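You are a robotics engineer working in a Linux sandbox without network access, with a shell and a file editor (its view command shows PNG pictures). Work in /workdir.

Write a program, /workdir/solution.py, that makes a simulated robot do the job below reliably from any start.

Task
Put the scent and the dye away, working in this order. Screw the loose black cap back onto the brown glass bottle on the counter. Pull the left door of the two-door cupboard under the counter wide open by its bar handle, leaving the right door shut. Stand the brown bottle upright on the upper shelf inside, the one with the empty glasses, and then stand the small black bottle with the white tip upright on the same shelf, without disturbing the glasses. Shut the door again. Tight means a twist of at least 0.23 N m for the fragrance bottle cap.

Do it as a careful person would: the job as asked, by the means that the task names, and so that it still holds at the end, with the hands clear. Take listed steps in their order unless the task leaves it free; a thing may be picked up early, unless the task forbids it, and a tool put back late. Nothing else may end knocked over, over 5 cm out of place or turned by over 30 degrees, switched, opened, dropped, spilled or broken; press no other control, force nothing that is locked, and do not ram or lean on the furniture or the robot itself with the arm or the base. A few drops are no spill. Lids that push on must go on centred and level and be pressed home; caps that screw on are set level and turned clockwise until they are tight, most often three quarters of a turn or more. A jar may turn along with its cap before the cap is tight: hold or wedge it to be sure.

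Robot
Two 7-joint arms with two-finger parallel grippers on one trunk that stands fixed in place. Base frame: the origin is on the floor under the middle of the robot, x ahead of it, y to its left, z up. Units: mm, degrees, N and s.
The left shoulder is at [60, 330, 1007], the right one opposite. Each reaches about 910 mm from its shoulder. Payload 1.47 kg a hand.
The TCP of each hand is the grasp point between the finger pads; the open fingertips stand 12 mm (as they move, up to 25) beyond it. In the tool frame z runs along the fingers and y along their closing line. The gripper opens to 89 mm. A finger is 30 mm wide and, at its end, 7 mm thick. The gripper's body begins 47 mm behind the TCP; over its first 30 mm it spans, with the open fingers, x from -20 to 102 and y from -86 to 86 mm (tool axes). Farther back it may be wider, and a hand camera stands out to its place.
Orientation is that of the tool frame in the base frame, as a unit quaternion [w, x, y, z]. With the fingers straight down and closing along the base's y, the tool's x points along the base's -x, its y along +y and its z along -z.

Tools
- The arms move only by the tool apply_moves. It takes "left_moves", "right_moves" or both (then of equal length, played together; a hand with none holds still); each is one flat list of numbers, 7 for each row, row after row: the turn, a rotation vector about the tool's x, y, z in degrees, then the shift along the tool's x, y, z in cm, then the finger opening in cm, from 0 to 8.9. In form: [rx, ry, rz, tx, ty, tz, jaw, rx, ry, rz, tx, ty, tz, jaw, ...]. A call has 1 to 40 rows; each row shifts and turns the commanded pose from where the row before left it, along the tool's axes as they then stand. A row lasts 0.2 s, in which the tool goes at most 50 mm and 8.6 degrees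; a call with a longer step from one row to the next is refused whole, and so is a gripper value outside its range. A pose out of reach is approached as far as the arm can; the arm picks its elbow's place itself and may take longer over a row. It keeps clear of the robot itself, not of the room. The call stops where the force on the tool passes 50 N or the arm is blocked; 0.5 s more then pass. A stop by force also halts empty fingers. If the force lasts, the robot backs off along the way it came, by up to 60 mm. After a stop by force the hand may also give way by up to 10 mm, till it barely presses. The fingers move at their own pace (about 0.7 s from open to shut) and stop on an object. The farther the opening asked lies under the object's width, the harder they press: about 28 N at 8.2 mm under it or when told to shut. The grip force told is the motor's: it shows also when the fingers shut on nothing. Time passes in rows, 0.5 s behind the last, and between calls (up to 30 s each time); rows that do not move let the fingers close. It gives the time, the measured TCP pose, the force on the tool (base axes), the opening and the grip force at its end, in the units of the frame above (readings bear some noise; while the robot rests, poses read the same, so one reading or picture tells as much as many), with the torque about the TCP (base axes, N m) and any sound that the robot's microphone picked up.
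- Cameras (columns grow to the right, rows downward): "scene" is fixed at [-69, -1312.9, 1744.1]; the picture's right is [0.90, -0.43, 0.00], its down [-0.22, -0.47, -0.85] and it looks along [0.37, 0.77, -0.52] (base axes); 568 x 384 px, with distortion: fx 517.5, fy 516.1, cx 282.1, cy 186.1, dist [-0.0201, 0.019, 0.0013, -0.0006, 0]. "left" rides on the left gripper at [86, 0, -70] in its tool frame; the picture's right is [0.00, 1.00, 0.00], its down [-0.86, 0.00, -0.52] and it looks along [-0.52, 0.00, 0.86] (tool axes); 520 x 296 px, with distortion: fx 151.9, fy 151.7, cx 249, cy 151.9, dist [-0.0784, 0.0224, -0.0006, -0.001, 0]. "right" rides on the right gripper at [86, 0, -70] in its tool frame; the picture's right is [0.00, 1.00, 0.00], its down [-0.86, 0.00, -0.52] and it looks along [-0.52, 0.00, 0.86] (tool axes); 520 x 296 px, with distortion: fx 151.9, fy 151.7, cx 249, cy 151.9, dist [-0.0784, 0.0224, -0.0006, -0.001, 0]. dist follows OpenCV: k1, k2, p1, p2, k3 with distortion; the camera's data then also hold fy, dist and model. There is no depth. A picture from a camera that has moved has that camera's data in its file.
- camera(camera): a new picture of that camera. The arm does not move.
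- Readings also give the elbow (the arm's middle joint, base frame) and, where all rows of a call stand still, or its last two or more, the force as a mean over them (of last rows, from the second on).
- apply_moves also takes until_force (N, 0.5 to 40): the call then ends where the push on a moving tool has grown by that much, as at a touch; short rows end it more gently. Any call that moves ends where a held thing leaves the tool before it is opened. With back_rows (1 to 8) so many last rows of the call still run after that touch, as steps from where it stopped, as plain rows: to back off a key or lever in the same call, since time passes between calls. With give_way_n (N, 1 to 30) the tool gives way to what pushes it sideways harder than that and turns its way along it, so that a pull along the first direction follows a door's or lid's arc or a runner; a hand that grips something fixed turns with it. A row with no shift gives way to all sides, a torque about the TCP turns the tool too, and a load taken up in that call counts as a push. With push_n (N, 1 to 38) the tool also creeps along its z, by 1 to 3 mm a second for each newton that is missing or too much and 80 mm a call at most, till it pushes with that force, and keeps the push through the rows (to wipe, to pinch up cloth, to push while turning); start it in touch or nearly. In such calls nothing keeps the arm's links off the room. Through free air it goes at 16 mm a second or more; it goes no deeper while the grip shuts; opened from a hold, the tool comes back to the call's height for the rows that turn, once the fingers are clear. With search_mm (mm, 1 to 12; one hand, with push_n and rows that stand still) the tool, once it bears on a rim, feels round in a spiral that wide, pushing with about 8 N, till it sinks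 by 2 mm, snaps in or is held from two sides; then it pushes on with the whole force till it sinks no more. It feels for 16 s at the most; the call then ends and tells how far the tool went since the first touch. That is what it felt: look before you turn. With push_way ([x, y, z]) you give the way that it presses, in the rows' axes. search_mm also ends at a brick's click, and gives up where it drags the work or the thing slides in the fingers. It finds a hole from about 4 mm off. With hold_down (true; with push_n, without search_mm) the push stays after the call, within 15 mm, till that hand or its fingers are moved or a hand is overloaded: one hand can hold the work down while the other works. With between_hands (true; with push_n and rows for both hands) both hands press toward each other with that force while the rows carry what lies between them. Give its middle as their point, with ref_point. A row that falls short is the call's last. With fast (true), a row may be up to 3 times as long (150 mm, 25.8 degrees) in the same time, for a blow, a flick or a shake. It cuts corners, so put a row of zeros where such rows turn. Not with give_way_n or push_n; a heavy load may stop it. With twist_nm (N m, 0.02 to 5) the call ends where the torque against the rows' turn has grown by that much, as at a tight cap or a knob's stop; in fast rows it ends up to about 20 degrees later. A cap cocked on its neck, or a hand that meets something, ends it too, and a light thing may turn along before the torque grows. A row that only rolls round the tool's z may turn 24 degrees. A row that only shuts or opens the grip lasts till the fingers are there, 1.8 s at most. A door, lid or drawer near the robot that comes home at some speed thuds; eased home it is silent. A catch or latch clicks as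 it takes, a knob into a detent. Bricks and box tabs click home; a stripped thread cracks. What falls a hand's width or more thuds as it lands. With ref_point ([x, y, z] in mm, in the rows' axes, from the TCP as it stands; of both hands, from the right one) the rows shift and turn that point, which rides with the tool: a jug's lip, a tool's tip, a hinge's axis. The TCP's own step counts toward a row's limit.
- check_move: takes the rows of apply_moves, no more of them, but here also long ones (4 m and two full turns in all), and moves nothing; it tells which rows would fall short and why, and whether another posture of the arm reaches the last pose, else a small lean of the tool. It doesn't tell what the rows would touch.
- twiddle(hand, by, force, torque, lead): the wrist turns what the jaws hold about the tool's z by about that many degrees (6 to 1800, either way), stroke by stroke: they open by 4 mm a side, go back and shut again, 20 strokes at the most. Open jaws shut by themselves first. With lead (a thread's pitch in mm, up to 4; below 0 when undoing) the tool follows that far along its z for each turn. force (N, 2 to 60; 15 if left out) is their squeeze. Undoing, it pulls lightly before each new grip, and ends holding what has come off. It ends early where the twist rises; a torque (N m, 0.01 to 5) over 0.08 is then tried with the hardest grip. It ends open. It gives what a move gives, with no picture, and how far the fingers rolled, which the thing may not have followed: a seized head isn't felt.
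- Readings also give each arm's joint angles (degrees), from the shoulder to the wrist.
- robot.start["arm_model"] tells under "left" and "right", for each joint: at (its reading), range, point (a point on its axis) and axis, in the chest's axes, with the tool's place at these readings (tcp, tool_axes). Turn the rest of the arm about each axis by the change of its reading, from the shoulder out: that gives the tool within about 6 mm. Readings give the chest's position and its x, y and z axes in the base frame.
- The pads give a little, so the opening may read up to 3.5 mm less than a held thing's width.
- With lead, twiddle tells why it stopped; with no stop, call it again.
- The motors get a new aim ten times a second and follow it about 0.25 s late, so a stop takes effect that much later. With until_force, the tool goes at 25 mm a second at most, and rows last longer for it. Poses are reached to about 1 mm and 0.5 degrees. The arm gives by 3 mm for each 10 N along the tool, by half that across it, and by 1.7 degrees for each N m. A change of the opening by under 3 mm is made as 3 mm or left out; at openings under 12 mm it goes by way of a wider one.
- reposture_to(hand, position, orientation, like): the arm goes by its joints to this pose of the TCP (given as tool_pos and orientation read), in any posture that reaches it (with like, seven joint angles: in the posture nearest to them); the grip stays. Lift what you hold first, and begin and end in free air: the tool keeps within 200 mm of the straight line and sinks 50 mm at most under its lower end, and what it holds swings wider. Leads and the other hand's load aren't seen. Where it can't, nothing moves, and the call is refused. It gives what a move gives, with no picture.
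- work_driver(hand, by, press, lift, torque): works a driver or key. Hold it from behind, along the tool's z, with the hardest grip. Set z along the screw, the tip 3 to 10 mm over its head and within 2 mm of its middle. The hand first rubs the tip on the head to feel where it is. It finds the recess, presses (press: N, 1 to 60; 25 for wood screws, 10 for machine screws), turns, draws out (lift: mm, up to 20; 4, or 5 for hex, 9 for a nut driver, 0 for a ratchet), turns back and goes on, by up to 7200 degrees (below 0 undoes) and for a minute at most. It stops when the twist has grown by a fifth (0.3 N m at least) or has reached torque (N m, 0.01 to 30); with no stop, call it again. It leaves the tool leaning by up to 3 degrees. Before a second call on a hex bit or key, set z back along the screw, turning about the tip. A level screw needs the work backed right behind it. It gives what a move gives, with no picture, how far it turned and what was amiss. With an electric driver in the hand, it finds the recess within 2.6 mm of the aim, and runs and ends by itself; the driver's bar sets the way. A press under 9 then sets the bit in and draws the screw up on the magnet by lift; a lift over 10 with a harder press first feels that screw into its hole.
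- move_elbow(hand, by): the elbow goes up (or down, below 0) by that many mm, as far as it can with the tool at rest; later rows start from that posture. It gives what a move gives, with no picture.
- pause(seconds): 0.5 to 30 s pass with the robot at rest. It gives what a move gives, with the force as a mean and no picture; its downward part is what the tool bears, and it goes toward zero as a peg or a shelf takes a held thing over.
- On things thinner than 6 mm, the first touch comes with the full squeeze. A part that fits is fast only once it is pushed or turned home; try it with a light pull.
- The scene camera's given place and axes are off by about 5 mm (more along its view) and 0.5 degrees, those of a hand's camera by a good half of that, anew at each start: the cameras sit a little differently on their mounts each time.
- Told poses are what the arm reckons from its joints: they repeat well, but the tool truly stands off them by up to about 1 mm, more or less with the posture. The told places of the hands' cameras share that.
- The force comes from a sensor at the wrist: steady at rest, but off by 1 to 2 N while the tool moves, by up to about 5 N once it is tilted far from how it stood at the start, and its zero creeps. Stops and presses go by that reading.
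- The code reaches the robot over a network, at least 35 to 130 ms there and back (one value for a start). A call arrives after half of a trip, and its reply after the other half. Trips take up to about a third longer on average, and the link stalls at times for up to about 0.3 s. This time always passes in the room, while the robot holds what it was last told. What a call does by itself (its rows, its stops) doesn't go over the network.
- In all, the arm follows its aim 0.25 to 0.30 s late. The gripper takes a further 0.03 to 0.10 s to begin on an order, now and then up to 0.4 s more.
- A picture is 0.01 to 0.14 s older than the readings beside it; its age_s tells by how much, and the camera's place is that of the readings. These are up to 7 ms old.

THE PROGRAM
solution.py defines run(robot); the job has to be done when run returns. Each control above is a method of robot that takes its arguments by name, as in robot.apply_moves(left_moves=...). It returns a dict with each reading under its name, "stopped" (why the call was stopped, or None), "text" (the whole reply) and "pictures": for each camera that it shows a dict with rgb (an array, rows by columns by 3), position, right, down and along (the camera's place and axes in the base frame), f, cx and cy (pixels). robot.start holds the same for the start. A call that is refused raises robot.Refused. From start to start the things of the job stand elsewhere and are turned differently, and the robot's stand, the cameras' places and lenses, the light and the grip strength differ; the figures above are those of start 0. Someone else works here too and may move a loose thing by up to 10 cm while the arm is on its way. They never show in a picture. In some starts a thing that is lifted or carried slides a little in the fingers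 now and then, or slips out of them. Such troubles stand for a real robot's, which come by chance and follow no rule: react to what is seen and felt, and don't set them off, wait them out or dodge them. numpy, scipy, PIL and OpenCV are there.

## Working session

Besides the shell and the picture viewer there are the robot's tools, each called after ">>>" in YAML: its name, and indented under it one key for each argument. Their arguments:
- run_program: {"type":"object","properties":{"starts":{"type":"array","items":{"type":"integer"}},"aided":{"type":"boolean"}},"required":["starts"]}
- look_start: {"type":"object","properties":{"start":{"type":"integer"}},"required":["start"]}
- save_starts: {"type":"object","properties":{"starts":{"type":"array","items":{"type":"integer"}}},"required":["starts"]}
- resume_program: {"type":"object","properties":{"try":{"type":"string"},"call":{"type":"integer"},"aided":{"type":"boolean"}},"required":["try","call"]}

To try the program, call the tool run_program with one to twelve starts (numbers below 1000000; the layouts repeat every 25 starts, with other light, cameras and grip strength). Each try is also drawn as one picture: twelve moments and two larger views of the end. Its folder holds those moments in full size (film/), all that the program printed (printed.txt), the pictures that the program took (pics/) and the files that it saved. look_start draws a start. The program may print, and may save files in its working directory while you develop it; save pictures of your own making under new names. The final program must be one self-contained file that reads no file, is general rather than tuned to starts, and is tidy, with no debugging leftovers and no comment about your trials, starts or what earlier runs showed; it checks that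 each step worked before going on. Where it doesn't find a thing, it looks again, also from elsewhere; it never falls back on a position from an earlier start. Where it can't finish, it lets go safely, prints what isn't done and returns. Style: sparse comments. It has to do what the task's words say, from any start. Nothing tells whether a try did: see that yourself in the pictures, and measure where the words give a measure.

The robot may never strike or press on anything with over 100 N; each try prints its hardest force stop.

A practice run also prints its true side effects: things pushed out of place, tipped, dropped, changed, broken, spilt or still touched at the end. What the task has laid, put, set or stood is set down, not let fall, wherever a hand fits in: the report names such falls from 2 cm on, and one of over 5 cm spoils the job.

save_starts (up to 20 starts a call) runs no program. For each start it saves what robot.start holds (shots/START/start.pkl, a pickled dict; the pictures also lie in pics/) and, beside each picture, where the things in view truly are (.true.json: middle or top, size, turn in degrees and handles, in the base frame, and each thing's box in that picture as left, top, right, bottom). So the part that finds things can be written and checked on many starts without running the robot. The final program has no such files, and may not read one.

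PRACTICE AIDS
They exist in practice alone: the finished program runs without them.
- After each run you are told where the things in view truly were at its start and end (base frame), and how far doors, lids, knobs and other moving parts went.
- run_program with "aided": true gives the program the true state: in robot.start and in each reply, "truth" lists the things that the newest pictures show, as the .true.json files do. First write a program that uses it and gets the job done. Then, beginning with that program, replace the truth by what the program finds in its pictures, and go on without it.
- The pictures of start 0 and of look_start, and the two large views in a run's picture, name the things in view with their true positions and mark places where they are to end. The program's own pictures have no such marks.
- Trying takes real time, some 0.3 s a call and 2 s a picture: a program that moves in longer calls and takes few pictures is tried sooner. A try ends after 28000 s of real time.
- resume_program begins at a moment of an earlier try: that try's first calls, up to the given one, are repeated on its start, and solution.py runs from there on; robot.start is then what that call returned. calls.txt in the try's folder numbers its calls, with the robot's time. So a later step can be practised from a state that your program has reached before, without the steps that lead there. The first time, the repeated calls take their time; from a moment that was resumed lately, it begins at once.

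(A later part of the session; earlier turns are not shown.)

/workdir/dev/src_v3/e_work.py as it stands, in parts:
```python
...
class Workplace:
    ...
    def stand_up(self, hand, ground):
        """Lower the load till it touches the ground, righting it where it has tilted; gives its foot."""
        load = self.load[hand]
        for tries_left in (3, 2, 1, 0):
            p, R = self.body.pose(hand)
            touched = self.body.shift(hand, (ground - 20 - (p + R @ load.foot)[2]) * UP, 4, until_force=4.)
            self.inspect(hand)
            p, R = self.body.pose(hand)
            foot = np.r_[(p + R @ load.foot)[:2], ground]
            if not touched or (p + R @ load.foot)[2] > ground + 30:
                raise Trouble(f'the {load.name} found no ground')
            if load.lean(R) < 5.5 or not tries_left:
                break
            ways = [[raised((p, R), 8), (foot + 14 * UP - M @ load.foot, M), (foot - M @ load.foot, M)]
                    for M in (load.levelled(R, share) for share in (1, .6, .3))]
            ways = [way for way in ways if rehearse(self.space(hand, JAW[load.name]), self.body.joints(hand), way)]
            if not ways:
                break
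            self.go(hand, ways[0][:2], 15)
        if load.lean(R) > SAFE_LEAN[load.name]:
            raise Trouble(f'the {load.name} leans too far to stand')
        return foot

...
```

```bash
cd /workdir; grep -v '   fit' runs/043_start29/log.txt | awk '/to the neck/{f++} f==1' | cut -c1-125 | sed 's/stopped in row/stop/; s/apply_//; s/until_force/uf/' | head -56
```

```text
  > right to the neck n113 cost 0.8 lead True tag 310.0 q [ 48.  42. -42.  47.  27.  98. 138.] dev 1.0
    true r B[609, -23, 960]/0 D[716, 80, 954]/0 C[610, -22, 1049]/180
   look 63 bottle {'dye': [717.9, 78.0], 'bottle': [609.6, -24.8]}
   #64 t126.6  r2  p[608.6, -23.0, 1052.7] F[0.1, 0.0, 0.3] T[-0.01, 0.01, 0.0] w28.5/22 
   #65 t127.7 pause r {'seconds': 0.5} p[608.7, -23.1, 1052.6] F[0.1, 0.1, 0.1] T[-0.02, 0.02, 0.0] w28.5/22 
   #66 t130.3  r14 {'uf': 3.0} p[609.2, -23.6, 1039.1] F[-0.1, 0.3, 0.1] T[-0.03, 0.01, 0.0] w28.5/22 stopped 
   #67 t131.9  r5  p[609.2, -23.6, 1039.0] F[0.1, -0.1, 3.9] T[0.01, 0.04, 0.0] w28.5/22 
   #68 t134.0  r7  p[608.4, -21.9, 1042.4] F[0.0, -0.2, -0.4] T[0.04, 0.0, -0.01] w28.5/22 
   #69 t135.5  r9 {'uf': 3.0} p[608.3, -22.0, 1039.1] F[-0.3, 0.3, 0.5] T[-0.03, -0.02, 0.01] w28.5/22 stopped
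   #70 t137.2  r5  p[608.3, -22.0, 1039.0] F[-0.2, 0.3, 4.2] T[-0.06, 0.02, 0.01] w28.5/22 
   #71 t139.3  r7  p[609.1, -23.1, 1042.1] F[0.3, -0.1, -0.3] T[0.02, 0.04, 0.0] w28.5/22 
   #72 t140.8  r9 {'uf': 3.0} p[609.0, -23.3, 1039.1] F[0.1, -0.1, 0.5] T[0.03, 0.05, 0.0] w28.5/22 stopped in
   #73 t142.5  r5  p[609.0, -23.3, 1039.0] F[0.2, -0.2, 4.1] T[0.02, 0.08, 0.01] w28.5/22 
   #74 t144.6  r7  p[608.3, -22.8, 1042.3] F[0.0, 0.0, 0.0] T[0.01, -0.01, 0.0] w28.5/22 
   #75 t146.1  r9 {'uf': 3.0} p[608.2, -22.3, 1039.2] F[-0.2, -0.1, 0.6] T[0.0, -0.01, 0.0] w28.5/22 stopped i
   #76 t147.8  r5  p[608.2, -22.3, 1039.1] F[-0.1, 0.1, 4.2] T[-0.05, 0.01, 0.0] w28.5/22 
   #77 t149.8  r7  p[608.1, -22.9, 1042.3] F[-0.2, -0.3, 0.0] T[0.04, -0.04, 0.01] w28.5/22 
   #78 t151.3  r9 {'uf': 3.0} p[608.0, -22.9, 1039.3] F[-0.2, 0.4, 0.7] T[-0.04, 0.01, 0.0] w28.5/22 stopped i
   #79 t153.0  r5  p[608.1, -23.0, 1039.2] F[-0.4, 0.3, 3.9] T[-0.07, -0.01, 0.01] w28.5/22 
   #80 t155.1  r7  p[609.3, -23.4, 1041.9] F[0.1, -0.2, 0.2] T[0.02, 0.02, 0.0] w28.5/22 
   #81 t156.6  r9 {'uf': 3.0} p[609.2, -23.7, 1039.0] F[-0.3, 0.4, 0.6] T[-0.06, -0.01, 0.0] w28.5/22 stopped 
   #82 t158.3  r5  p[609.3, -23.7, 1038.9] F[-0.5, 0.0, 4.1] T[0.01, -0.02, 0.0] w28.5/22 
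   #83 t160.4  r7  p[608.5, -23.2, 1042.1] F[-0.1, 0.1, 0.0] T[-0.01, -0.01, 0.0] w28.5/22 
   #84 t161.9  r9 {'uf': 3.0} p[608.8, -22.7, 1039.2] F[-0.2, -0.3, 0.6] T[0.03, -0.02, 0.0] w28.5/22 stopped 
   #85 t163.6  r5  p[608.8, -22.7, 1039.1] F[-0.3, 0.0, 3.6] T[0.0, 0.01, 0.0] w28.5/22 
   #86 t165.7  r7  p[609.7, -22.8, 1042.1] F[0.0, 0.0, -0.3] T[0.0, 0.01, 0.0] w28.5/22 
   #87 t167.2  r9 {'uf': 3.0} p[609.9, -22.7, 1039.1] F[0.0, 0.0, 0.7] T[-0.02, 0.02, 0.01] w28.5/22 stopped i
   #88 t168.9  r5  p[609.9, -22.7, 1039.0] F[-0.3, 0.2, 4.2] T[-0.01, 0.0, 0.01] w28.5/22 
   #89 t171.0  r7  p[609.8, -22.8, 1042.0] F[0.0, 0.0, 0.0] T[0.0, -0.01, 0.0] w28.5/22 
   #90 t172.4  r9 {'uf': 3.0} p[609.9, -23.0, 1039.1] F[-0.5, 0.2, -0.1] T[-0.03, -0.07, 0.01] w28.5/22 stoppe
   #91 t174.1  r5  p[610.0, -23.1, 1039.0] F[-0.6, 0.2, 4.0] T[-0.01, -0.04, 0.0] w28.5/22 
   #92 t176.2  r7  p[610.0, -23.0, 1041.9] F[-0.3, -0.1, -0.2] T[0.01, -0.04, 0.0] w28.5/22 
   #93 t177.7  r9 {'uf': 3.0} p[610.0, -22.9, 1039.2] F[-0.1, 0.1, 0.5] T[-0.02, 0.01, 0.0] w28.5/22 stopped i
   #94 t179.4  r5  p[610.0, -22.9, 1039.1] F[-0.1, 0.2, 4.2] T[-0.01, 0.02, 0.0] w28.5/22 
   #95 t181.5  r7  p[610.9, -23.0, 1041.6] F[0.1, -0.1, 0.1] T[0.01, 0.02, 0.0] w28.5/22 
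   #96 t183.1  r9 {'uf': 3.0} p[611.0, -22.7, 1039.0] F[-0.2, 0.0, 0.3] T[0.01, -0.01, 0.0] w28.5/22 stopped i
   #97 t184.8  r5  p[611.1, -22.7, 1038.9] F[-0.2, 0.2, 4.3] T[-0.04, 0.01, 0.0] w28.5/22 
   #98 t186.8  r7  p[611.0, -22.8, 1042.0] F[0.0, 0.2, -0.4] T[-0.04, 0.01, 0.0] w28.5/22 
   #99 t188.4  r9 {'uf': 3.0} p[611.2, -22.4, 1039.0] F[-0.1, 0.1, 0.2] T[-0.02, 0.01, 0.0] w28.5/22 stopped i
   #100 t190.1  r5  p[610.9, -22.7, 1038.9] F[-0.1, 0.4, 3.7] T[-0.01, -0.01, 0.0] w28.5/22 
   #101 t192.2  r7  p[611.5, -23.3, 1041.7] F[-0.3, 0.1, -0.4] T[-0.02, -0.04, 0.0] w28.5/22 
   #102 t193.6  r9 {'uf': 3.0} p[611.6, -23.1, 1039.1] F[-0.2, -0.1, 0.3] T[0.03, 0.0, 0.01] w28.5/22 stopped 
   #103 t195.2  r5  p[611.6, -23.1, 1039.0] F[-0.6, -0.3, 4.0] T[0.03, -0.04, 0.0] w28.5/22 
   #104 t197.3  r7  p[612.0, -22.3, 1042.1] F[0.2, 0.5, 0.0] T[-0.07, 0.03, 0.0] w28.5/21 
   #105 t198.8  r9 {'uf': 3.0} p[612.1, -22.6, 1039.1] F[-0.2, 0.2, 0.4] T[-0.02, -0.01, 0.01] w28.5/22 stoppe
   #106 t200.5  r5  p[612.1, -22.5, 1039.0] F[-0.2, 0.4, 3.8] T[-0.08, 0.03, 0.01] w28.5/22 
   #107 t202.6  r7  p[611.6, -23.4, 1042.3] F[-0.3, 0.2, -0.2] T[-0.03, -0.04, 0.0] w28.5/22 
   #108 t204.1  r9 {'uf': 3.0} p[611.8, -23.2, 1039.2] F[-0.2, -0.2, 0.1] T[0.04, 0.01, 0.01] w28.5/21 stopped
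   #109 t205.8  r5  p[611.8, -23.2, 1039.1] F[-0.5, 0.0, 3.8] T[-0.01, -0.01, 0.0] w28.5/23 
   #110 t207.9  r7  p[611.9, -23.2, 1041.9] F[-0.1, 0.2, 0.0] T[-0.04, -0.01, 0.0] w28.5/22 
   #111 t209.4  r9 {'uf': 3.0} p[612.3, -23.1, 1039.1] F[0.3, -0.1, 0.4] T[0.0, 0.05, 0.0] w28.5/21 stopped in
   #112 t211.1  r5  p[612.4, -23.1, 1039.0] F[0.0, -0.2, 4.3] T[0.01, 0.08, 0.01] w28.5/22 
   #113 t213.2  r7  p[612.2, -23.0, 1041.9] F[-0.2, 0.3, -0.1] T[-0.04, -0.03, 0.0] w28.5/22 
   #114 t214.2  r1  p[608.8, -23.0, 1069.5] F[0.0, -0.3, 0.4] T[0.05, 0.0, 0.01] w28.5/22 
```

```bash
cd /workdir && wc -l dev/src/*.py && cat dev/src/f_job.py
```

```text
   318 dev/src/a_model.py
   174 dev/src/b_plan.py
    99 dev/src/c_body.py
   390 dev/src/d_sight.py
   505 dev/src/e_work.py
   503 dev/src/f_job.py
  1989 total


RIM, SEATED, CAP_GRIP = 100., 90., 115.  # above the bottle's foot: the cap's lower edge on the rim and in the neck; the TCP
TWIST, STROKE, THREAD = .33, 70., 310.
DOOR_DOUBT, TRIES = 6., 6
# Ways to work the door: the tool's turn off the door's normal, the share of the door's turn that it follows,
# its roll, its first and last pitch, and where it touches.
Pull = namedtuple('Pull', 'skew follow roll first last z share')
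Push = namedtuple('Push', 'skew follow roll first last v')


def rolled(pose, by):
    return pose[0], pose[1] @ rot_z(by)


def eased(first, last, count):
    return first + (last - first) * (1 - np.cos(np.linspace(0, np.pi, count))) / 2


class Job(Workplace):
    """The steps of the task; each raises Trouble where it cannot be sure that it worked."""

    def __init__(self, robot):
        super().__init__(robot)
        self.screwer, self.centred = None, False

    def centring_plans(self, hand, name):
        """Plans to grip a thing from above twice, the second time crosswise."""
        candidates = []
        for yaw in range(0, 360, 15):
            for turn in (-90, 90):
                pose = grasp(name, self.where(name), yaw, 90)
                last = rolled(pose, turn)
                candidates.append((0, turn, way_in(pose) + chain([pose, last, raised(last, HOVER - pose[0][2])], (6, 2))[1:]))
        spaces = [self.space(hand, JAW[name])] * 4 + [self.space(hand, JAW[name], [name])] * 10
        return self.plans(hand, candidates, spaces, self.space(hand, JAW[name], roof=True))

    def centre(self, hand, name):
        """Push a thing onto the tool's axis with two crosswise grips, which tells its place exactly; ends gripping."""
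        plan = self.close_in(name, lambda: self.centring_plans(hand, name))
        self.shut_on(hand, name)
        first = self.body.pose(hand)
        self.body.grip(hand, JAW[name])
        self.roll(hand, plan.tag)
        self.shut_on(hand, name)
        second = self.body.pose(hand)
        across = np.array([first[1][:2, 1], second[1][:2, 1]])
        self.things[name] = np.r_[np.linalg.solve(across, (across * [first[0][:2], second[0][:2]]).sum(1)), TOP]

    def roll(self, hand, by, pace=22., **feel):
        count = int(abs(by) / pace) + 1
        stopped = self.body.rows(hand, [[0, 0, by / count, 0, 0, 0]] * count, **feel)
        if stopped and not feel:
            raise Trouble(f'the {hand} hand was stopped ({stopped})')
        return stopped

    def let_go(self, hand, jaw, height):
        self.body.grip(hand, jaw)
        p, R = self.body.pose(hand)
        self.go(hand, [(np.r_[p[:2], height], R)])

    def arrange(self):
        """Bring bottle and cap to where the screwing hand can work on them from above."""
        hand = self.screwer
        helper, bottle, cap = OTHER[hand], self.where('bottle'), self.where('cap')

        def for_bottle(feet):
            near, far = self.reach_of(hand, feet), self.reach_of(helper, feet)
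            return (6 * ramp(near, 630, 680) + 3 * ramp(near, 480, 380) + 2.5 * ramp(far, 800, 870) + far / 1000
                    + np.linalg.norm(feet - bottle, axis=-1) / 800)

        def for_cap(feet):
            return 6 * ramp(self.reach_of(hand, feet), 615, 680) + np.linalg.norm(feet - cap, axis=-1) / 400

        self.park(helper)
        gain = for_bottle(bottle) + self.crowding('bottle', bottle[None])[0] - self.spots('bottle', for_bottle)[0][0]
        if gain > 1.5 or not self.cupboard.bears(bottle, 30) or not self.centring_plans(hand, 'bottle'):
            self.fetch('bottle', for_bottle)
        self.park(helper)
        if not self.centring_plans(hand, 'cap'):
            self.fetch('cap', for_cap)
        self.park(helper)

    def centre_bottle(self):
        self.centre(self.screwer, 'bottle')
        self.let_go(self.screwer, JAW['bottle'], HOVER + 10)
        self.centred = True

    def see_unmoved(self):
        foot = self.where('bottle')
        if not self.look(self.screwer, 'bottle'):
            raise Trouble('things have been moved')
        self.things['bottle'] = foot

    def threading_plans(self, hand, foot):
        """Plans to bring the held cap over the neck at foot, wind the wrist back (by the tag) and turn the cap in."""
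        load, R = self.load[hand], self.body.pose(hand)[1]

        def on_neck(yaw, height):
            return foot + height * UP - aim(yaw, 90) @ load.foot, aim(yaw, 90)

        candidates = []
        for turn in range(-180, 180, 20):
            for back in np.linspace(0, THREAD, 11):
                yaws = bearing(R[:, 0]) + turn + np.r_[np.linspace(0, back, 10), np.linspace(back, back - THREAD, 11)[1:]]
                candidates.append((abs(turn) / 90, back, [on_neck(yaws[0], RIM + 30)] + [on_neck(yaw, SEATED) for yaw in yaws]))
        return self.plans(hand, candidates, [self.space(hand, JAW['cap'], ['bottle'])] * 21, self.space(hand, 28, load=load))

    def start_cap(self):
        """Set the cap level on the neck and turn it in as far as the loose bottle stays put."""
        if 'cap' not in self.loose:
            return
        hand = self.screwer = min(HANDS, key=lambda hand: self.reach_of(hand, self.where('cap')))
        self.arrange()
        self.centre_bottle()
        foot = self.things['bottle']
        self.centre(hand, 'cap')
        if self.things['bottle'] is not foot:
            raise Trouble('the bottle has been moved')
        pose, cap = self.body.pose(hand), self.things['cap']
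        self.lift(hand, 'cap')
        self.load[hand].foot = pose[1].T @ (cap - pose[0])
        self.go(hand, [raised(pose, RIM + 30)])
        plan = self.approach(self.threading_plans(hand, foot), 'to the neck')
        self.see_unmoved()
        self.seat(hand, *raised(plan.path[1], -SEATED))
        self.load[hand] = None
        self.loose.remove('cap')
        self.things['bottle'] = np.r_[self.body.pose(hand)[0][:2], TOP]
        self.let_go(hand, JAW['cap'], plan.path[1][0][2])
        self.roll(hand, -plan.tag)
        self.shut_on(hand, 'cap')
        self.roll(hand, THREAD, 14, push_n=9.)
        self.things['bottle'] = np.r_[self.body.pose(hand)[0][:2], TOP]
        self.let_go(hand, JAW['cap'], HOVER + 10)

    def seat(self, hand, base, R):
        """Lower the cap till a light pull finds it in the neck. On the rim, the torque tells on which side the neck is."""
        self.go(hand, [(base + (RIM + 14) * UP, R)], 15)
        self.body.rest()
        idle = self.body.force(hand), self.body.torque(hand)
        places = base[:2] + np.mgrid[-4:4:.1, -4:4:.1].reshape(2, -1).T
        doubt = np.linalg.norm(places - base[:2], axis=1) / .7
        for _ in range(16):
            self.still_held(hand)
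            bears_bottle = idle[0][2] - self.body.force(hand)[2] > .7
            touched = self.body.shift(hand, (base + (SEATED - 6) * UP - self.body.pose(hand)[0])[2] * UP, 2.2, until_force=3.)
            self.still_held(hand)
            if not touched:
                break
            if bears_bottle:
                return
            self.body.rows(hand, [[0, 0, 0, 0, 0, 3]] + [[0] * 6] * 4)
            push, turn = self.body.force(hand)[2] - idle[0][2], self.body.torque(hand) - idle[1]
            if push > 1.5:
                off = self.body.pose(hand)[0][:2] - places
                apart = np.linalg.norm(off, axis=1, keepdims=True)
                side = np.array([turn[1], -turn[0]]) * 100 / push
                doubt += np.minimum(((off / (apart + .1) - side) ** 2).sum(1), 3) + 2 * ramp(apart[:, 0], .55, .25)
                chance = np.exp(doubt.min() - doubt)
                step = chance @ places / chance.sum() - self.body.pose(hand)[0][:2]
                self.body.rows(hand, [[0, 0, 0, 0, 0, -6], [0] * 6, [0, 0, 0, *(np.r_[step, 0] @ R)]] + [[0] * 6] * 4)
        self.go(hand, [(base + (RIM + 30) * UP, R)])
        raise Trouble('the cap did not sink onto the neck')

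    def holding_plans(self, hand, foot, other, grips):
        """Plans to hold the bottle at foot from the side, under the other hand."""
        candidates = []
        for yaw, pitch, height in grips:
            pose = foot + height * UP, aim(yaw, pitch)
            candidates.append((0, (yaw, pitch, height), chain([raised(backed(pose, 170), 110), backed(pose, 110), pose], (3, 3))))
        spaces = [self.space(hand, JAW['bottle'], ['bottle'], other=other)] * 7
        return self.plans(hand, candidates, spaces, self.space(hand, JAW['bottle'], roof=True, other=other))

    def meeting(self, foot, load=None):
        """A grip for the helping hand on the bottle at foot, and plans for the screwing hand's strokes beside it."""
        hand, helper = self.screwer, OTHER[self.screwer]
        arm, top = self.body.arms[hand], foot + CAP_GRIP * UP
        bare = Space(arm, 0, [])
        over = arm.solve(self.body.joints(hand), top, self.body.pose(hand)[1], 10)[0]
        toward = bearing(foot - self.body.arms[helper].shoulder)
        grips = [(toward + turn, pitch, height) for turn in range(-70, 71, 10) for pitch in (3, 8, 13, 18) for height in (32, 42)]
        tried = set()
        for hold in self.holding_plans(helper, foot, bare.balls(over)[:bare.first_palm], grips):
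            if hold.tag not in tried and len(tried) < 8:
                tried.add(hold.tag)
                other = Space(self.body.arms[helper], JAW['bottle'], []).balls(hold.joints[-1])
                candidates = [(0, None, [(top + 50 * UP * (not load), aim(yaw, 90))] +
                               [(top, aim(yaw - turn, 90)) for turn in np.linspace(0, STROKE, 6)])
                              for yaw in hold.tag[0] + STROKE / 2 + np.arange(-30, 31, 15)]
                strokes = self.plans(hand, candidates, [self.space(hand, 38, ['bottle'], other=other)] * 7,
                                     self.space(hand, JAW['cap'], load=load))
                if strokes:
                    return hold.tag, strokes
        return None, []

    def tighten_cap(self):
        """Hold the bottle with the other hand and turn the cap tight; out of that hand's reach, bring it nearer."""
        hand, helper = self.screwer, OTHER[self.screwer]
        if not self.centred:
            self.centre_bottle()
        foot = home = self.where('bottle')
        grip, strokes = self.meeting(foot)
        if grip:
            self.body.jaw[hand] = 38.
            self.down_to_cap(strokes)
        else:
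            self.lift_by_cap(hand)
            shoulder = self.body.arms[helper].shoulder
            for distance in (840, 790, 720, 640):
                foot = np.r_[(shoulder + (home - shoulder) * min(distance / self.reach_of(helper, home), 1))[:2], TOP + CARRY]
                grip, strokes = self.meeting(foot, self.load[hand])
                if grip:
                    break
            self.approach(strokes, 'to the other hand')
        self.body.jaw[helper] = JAW['bottle']
        hold = self.approach(self.holding_plans(helper, foot, self.balls(hand), [grip]), 'to hold the bottle')
        self.go(helper, hold.path[3::3], 25)
        self.shut_on(helper, 'bottle')
        try:
            self.turn_tight(hand)
        finally:
            self.body.grip(helper, JAW['bottle'])
            self.go(helper, hold.path[3::-3])
            if self.load[hand]:
                self.put_down(hand)
            else:
                self.let_go(hand, 38, HOVER + 10)

    def down_to_cap(self, plans):
        plan = self.approach(plans, 'to the cap')
        self.see_unmoved()
        self.go(plan.hand, plan.path[1:2])

    def lift_by_cap(self, hand):
        top = self.where('bottle') + CAP_GRIP * UP
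        candidates = [(0, None, chain([(top + 55 * UP, aim(yaw, 90)), (top, aim(yaw, 90))], (1,))) for yaw in range(0, 360, 15)]
        self.body.jaw[hand] = JAW['cap']
        space = self.space(hand, JAW['cap'], ['bottle'])
        self.down_to_cap(self.plans(hand, candidates, [space] * 2, space))
        self.shut_on(hand, 'cap')
        self.lift(hand, 'bottle')

    def turn_tight(self, hand):
        """Turn by strokes till the cap resists, then by small steps till it bears the twist at rest; ends gripping it."""
        self.body.rest()
        idle, start = self.body.torque(hand)[2], self.body.pose(hand)[1]
        for _ in range(12):
            self.shut_on(hand, 'cap')
            stopped = self.roll(hand, STROKE - 24, 5, twist_nm=.18)
            if stopped or self.body.torque(hand)[2] - idle > .12:
                for _ in range(8):
                    self.body.rows(hand, [[0, 0, 3, 0, 0, 0]] + [[0] * 6] * 3)
                    if self.body.torque(hand)[2] - idle > TWIST:
                        return
            self.body.grip(hand, 38)
            self.roll(hand, np.degrees(turn_between(self.body.pose(hand)[1], start) @ start[:, 2]))
        self.shut_on(hand, 'cap')
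        raise Trouble('the cap does not get tight')

    def door_axes(self, door, way, pitch):
        return aim(self.cupboard.yaw + way.skew - way.follow * door, pitch, way.roll)

    def bar_pose(self, door, pull, pitch):
        R = self.door_axes(door, pull, pitch)
        return self.cupboard.at(BAR_U, BAR_V, pull.z, door) - 6 * R[:, 2], R

    def pulling_plans(self, hand, end):
        """Plans to pull the door by its bar to the angle end, with a steeper grip from some share of the way on."""
        pulls = [Pull(0, 1, roll, first, last, 819, share) for first in (24, 33, 42) for last in (45, 60, 75, 88)
                 for roll in (0, 180) for share in (.2, .4)]
        pulls += [Pull(skew, follow, roll, first, last, 765, .4) for skew in (-45, -30, -15, 0, 15, 30, 45) for follow in (0, .3, .6, 1)
                  for first, last in ((20, 20), (40, 40), (40, 52)) for roll in (0, 180)]
        plans = []
        for share in (.2, .4):
            angles = self.door + (end - self.door) * np.r_[np.linspace(0, share, 4), [share] * 2, np.linspace(share, 1, 7)]
            candidates = []
            for pull in (pull for pull in pulls if pull.share == share):
                arc = [self.bar_pose(angle, pull, pitch) for angle, pitch in
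                       zip(angles, np.interp(range(len(angles)), (3, 6), (pull.first, pull.last)))]
                candidates.append((0, pull, between(backed(arc[0], 165), arc[0], 3) + arc[1:] + [backed(arc[-1], 70)]))
            spaces = [self.space(hand, BAR_JAW, ['bar'], door=angle) for angle in (self.door, self.door, *angles, end)]
            plans += self.plans(hand, candidates, spaces, self.space(hand, BAR_JAW, roof=True))
        return plans

    def door_plans(self, planner, goal, jaw):
        """The plans of a hand that takes the door to the goal angle with ease, or else part of the way; and how far."""
        bar = self.cupboard.at(BAR_U, BAR_V, 0)
        hands = sorted(HANDS, key=lambda hand: self.reach_of(hand, bar) + 150 * (hand == 'left'))  # the door swings to the left
        for share in (1, .93, .75, .55, .35):
            for hand in hands:
                self.park(OTHER[hand])
                end = self.door + (goal - self.door) * share
                plans = planner(hand, end)
                if any(plan.cost < 3 or share < .5 for plan in plans):
                    self.body.jaw[hand] = jaw
                    return plans, end
        raise NoWay('no way was found to move the door')

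    def see_handles(self, hand):
        """Place the cupboard exactly by its handles; tells whether they were about where thought."""
        seen = find_handles(self.view(hand), self.cupboard)
        if seen is None:
            raise Trouble('the handles were not seen')
        shift, self.cupboard = np.linalg.norm(seen.hinge - self.cupboard.hinge), seen
        return shift < 12

    def feel_bar(self, hand):
        if not 7 < self.body.width(hand) < 17:
            raise Trouble('the bar is not in the fingers')

    def pull(self, hand, pull, end):
        """Grip the bar, which shows its place exactly, and take it round the hinge."""
        self.go(hand, [backed(self.bar_pose(self.door, pull, pull.first), 110)])
        for pitch, share in ((pull.first, pull.share), (pull.last, 1))[pull.first == pull.last:]:
            self.go(hand, [self.bar_pose(self.door, pull, pitch)], 22)
            aimed = self.body.pose(hand)
            self.body.grip(hand, 0)
            self.feel_bar(hand)
            self.cupboard.hinge += (self.body.pose(hand)[0] - aimed[0]) @ aimed[1][:, 1] * aimed[1][:, 1] * (1, 1, 0)
            last = self.door + (end - self.door) * share
            free = min(last, self.cupboard.widest(8))
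            try:
                self.go(hand, [self.bar_pose(angle, pull, pitch) for angle in eased(self.door, free, int(12 + 8 * share))],
                        45, aimed=aimed)
                if free < last:
                    self.body.move(hand, [self.bar_pose(last, pull, pitch)], 3, until_force=4.)
            finally:
                p, R = self.body.pose(hand)
                self.door = (bearing((BAR_U, BAR_V)) - bearing(self.cupboard.local(p + 6 * R[:, 2])) + 90) % 360 - 90
            self.feel_bar(hand)
            self.body.grip(hand, BAR_JAW)
        self.go(hand, [backed(self.body.pose(hand), 70)])

    def open_door(self):
        if not self.setbacks:
            self.cupboard = find_cupboard(self.views) or self.cupboard
        elif self.door and not isinstance(self.trouble, NoWay):
            self.shut_door()  # its angle is in doubt
        for _ in range(8):
            goal = min(self.cupboard.widest(-4), 88)
            if self.door > goal - 7:
                return
            plans, end = self.door_plans(self.pulling_plans, goal, BAR_JAW)
            plan = self.approach(plans, 'to the handle')
            if self.door or self.see_handles(plan.hand):
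                self.pull(plan.hand, plan.tag, end)
        raise Trouble('the door did not open')

    def push_pose(self, door, push):
        """The pose in which the shut fingers' tips touch the door's face."""
        open_by = ramp(door, 5, 45)
        R = self.door_axes(door, push, push.last + (push.first - push.last) * open_by)
        inward = rot_z(self.cupboard.yaw - door)[:, 0]
        reach = max(inward @ R @ (x, y, tip_reach(0)) for x in (-15, 15) for y in (-7, 7))
        return self.cupboard.at(0, push.v, 790 + 60 * open_by, door) - reach * inward, R

    def pushing_plans(self, hand, end):
        pushes = [Push(skew, follow, roll, first, last, v) for skew in (-30, 0, 30) for follow in (.4, 1) for roll in (0, 180)
                  for first in (30, 50, 70, 88) for last in (15, 38) for v in (-200, -290)]
        angles = np.r_[self.door + DOOR_DOUBT + 6, np.linspace(self.door, end, 10)]
        candidates = []
        for push in pushes:
            arc = [self.push_pose(angle, push) for angle in angles]
            candidates.append((0, push, arc + [backed(arc[-1], 90)]))
        travel = self.space(hand, 0, roof=True)
        travel.fixed += self.cupboard.door_blocks(self.door + DOOR_DOUBT)
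        return self.plans(hand, candidates, [travel] + [self.space(hand, 0, ['door'], door=angle) for angle in (*angles[1:], end)],
                          travel)

    def shut_door(self):
        """Push the door home with the fingertips, slowly at first and last, till it stands firm in its frame."""
        for _ in range(5):
            plans, end = self.door_plans(self.pushing_plans, 0, 0.)
            plan = self.approach(plans, 'to the door')
            hand, push = plan.hand, plan.tag
            self.body.grip(hand, 0)
            try:
                self.go(hand, [self.push_pose(angle, push) for angle in eased(self.door + DOOR_DOUBT + 6, max(end, 5), 36)])
            finally:
                self.door = np.clip(-90 - bearing(self.cupboard.local(self.body.pose(hand)[0] + 25 * self.body.pose(hand)[1][:, 2])), 1, 94)
            firm = not end and self.body.move(hand, [self.push_pose(angle, push) for angle in (0, -6)], 4, until_force=10.)
            if firm and self.cupboard.local(self.body.pose(hand)[0])[0] > self.cupboard.local(self.push_pose(0, push)[0])[0] - 9:
                self.door = 0.
            self.go(hand, [backed(self.body.pose(hand), 90)])
            if not self.door:
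                return
        raise Trouble('the door did not shut')

    def shelving_plans(self, hand, load, R):
        spots = [((load.name == 'bottle') * (.6 - abs(v + 215) / 170 + .3 * (u < 110)) + .2 * (u < 90), self.cupboard.at(u, v, SHELF))
                 for v in range(-115, -316, -40) for u in (75, 105, 135)]
        return self.setting_plans(hand, load, R, spots, self.cupboard.yaw - bearing(R[:, 2]) + np.arange(-45, 46, 9), True)

    def stowing_grasps(self, name, shelvings):
        """Grasp plans, rated also by how well the thing goes on from there along the shelving plans of their pitch."""
        rated = []
        hand = next(iter(shelvings.values()))[0].hand
        grasps = self.grasp_plans(hand, name, shelvings, lambda yaw, pitch: max(pitch - 24, 0) / 20)
        for pitch, goals in shelvings.items():
            plans = [plan for plan in grasps if plan.tag[1] == pitch]
            if plans:
                paths = [goals[i].path for i in RNG.integers(len(goals), size=3 * len(plans))]
                q = np.repeat([plan.joints[-1] for plan in plans], 3, 0)
                costs = onward_cost(goals[0].spaces, paths, q, goals[0].travel).reshape(-1, 3).min(1)
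                apart = np.linalg.norm((q[::3, None] - [goal.joints[0] for goal in goals]) * JOINT_WEIGHT, axis=2)
                costs = np.minimum(costs, (apart * .7 + [goal.cost for goal in goals]).min(1))
                rated += [plan._replace(cost=plan.cost + cost) for plan, cost in zip(plans, costs)]
        return rated

    def stow(self, name):
        """Stand a thing on the upper shelf."""
        if name not in self.loose:
            return
        self.where(name)
        shelvings = {}
        for hand in sorted(HANDS, key=lambda hand: self.reach_of(hand, self.cupboard.at(0, -DOOR_WIDTH, 0))):
            if not shelvings:
                shelver = hand
                self.park(OTHER[hand])
                for pitch in SIDE_PITCHES:
                    p, R = grasp(name, np.zeros(3), 0, pitch)
                    plans = self.shelving_plans(hand, Load(name, -R.T @ p, R.T @ UP), R)
                    if plans:
                        shelvings[pitch] = plans
        if not shelvings:
            raise NoWay('no way was found onto the shelf')

        def planner():
            return self.stowing_grasps(name, shelvings)

        if not planner():
            self.fetch(name, lambda feet: np.abs(self.reach_of(shelver, feet) - 680) / 60)
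            self.park(OTHER[shelver])
        self.take(name, planner)
        self.set_down(shelver, lambda: self.shelving_plans(shelver, self.load[shelver], self.body.pose(shelver)[1]))
        self.loose.remove(name)

    def withdraw(self, hand):
        """Open an empty hand and draw it back into free air."""
        if self.body.jaw[hand] < 30:
            self.body.grip(hand, min(self.body.width(hand) + 25, 89))
        space, pose = self.space(hand, self.body.jaw[hand], [*self.things, 'bar', 'door']), self.body.pose(hand)
        if self.space(hand, self.body.jaw[hand], roof=True).gaps(self.body.joints(hand)).min() < 15:
            back, level = backed(pose, 75), pose[1][:, 2] * (1, 1, 0)
            ends = [raised(back, max(HOVER - back[0][2], 20)), (back[0] - 170 * level, back[1]), backed(pose, 120)]
            end = max(ends, key=lambda end: space.hand_gap(*map(np.array, zip(*between(back, end, 6)))).min() + end[0][2] / 20)
            self.go(hand, [back, end], 20)

    def clear_hands(self):
        """Put down what the hands hold and draw them back."""
        for hand in sorted(HANDS, key=lambda hand: self.load[hand] is not None):
            for _ in range(3):
                if self.holds(hand):
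                    self.attempt(self.put_down, hand)
            if self.holds(hand) and not self.body.shift(hand, -60 * UP, 4, until_force=4.):
                raise Trouble(f'the {self.load[hand].name} could not be put down')
            load, (p, R), self.load[hand] = self.load[hand], self.body.pose(hand), None
            self.withdraw(hand)
            if load:
                self.left_at[load.name] = p + R @ load.foot
                self.see_shelved(hand, load.name)

    def see_shelved(self, hand, name):
        """Count a thing as put away that left the fingers just over the shelf and stands there."""
        foot = self.left_at[name]
        if foot[2] < SHELF + 50 and self.cupboard.local(foot)[0] > 50:
            foot = np.r_[foot[:2], SHELF]
            off, share = self.view(hand).find_upright(name, foot, (30, 30, 3))
            if share > CLEAR_OUTLINE + .1:
                self.things[name] = foot + off
                self.loose.remove(name)

    def recover(self):
        self.centred = False
        stuck = isinstance(self.trouble, NoWay)
        self.clear_hands()
        self.left_at.update(self.things)
        self.survey()
        for name in self.standing():
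            if name in self.left_at and (name not in self.things or name == self.handled and not stuck):
                self.right(name)
        if stuck:
            self.make_room()


def run(robot):
    job = Job(robot)
    steps = [('finding the things', lambda: job.survey(robot.start['pictures'])),
             ('setting the cap on', job.start_cap), ('tightening the cap', job.tighten_cap),
             ('opening the door', job.open_door), ('shelving the brown bottle', lambda: job.stow('bottle')),
             ('shelving the dye', lambda: job.stow('dye')), ('shutting the door', job.shut_door)]
    for number, (_, step) in enumerate(steps):
        for job.setbacks in range(TRIES):
            if job.attempt(step):
                break
            if job.setbacks == TRIES - 1 or not job.cupboard:
                if job.cupboard:
                    job.attempt(job.clear_hands)
                print('Not done: ' + ', '.join(name for name, _ in steps[number:]) + '.')
                return
            job.attempt(job.recover)
    print('Done.')
```

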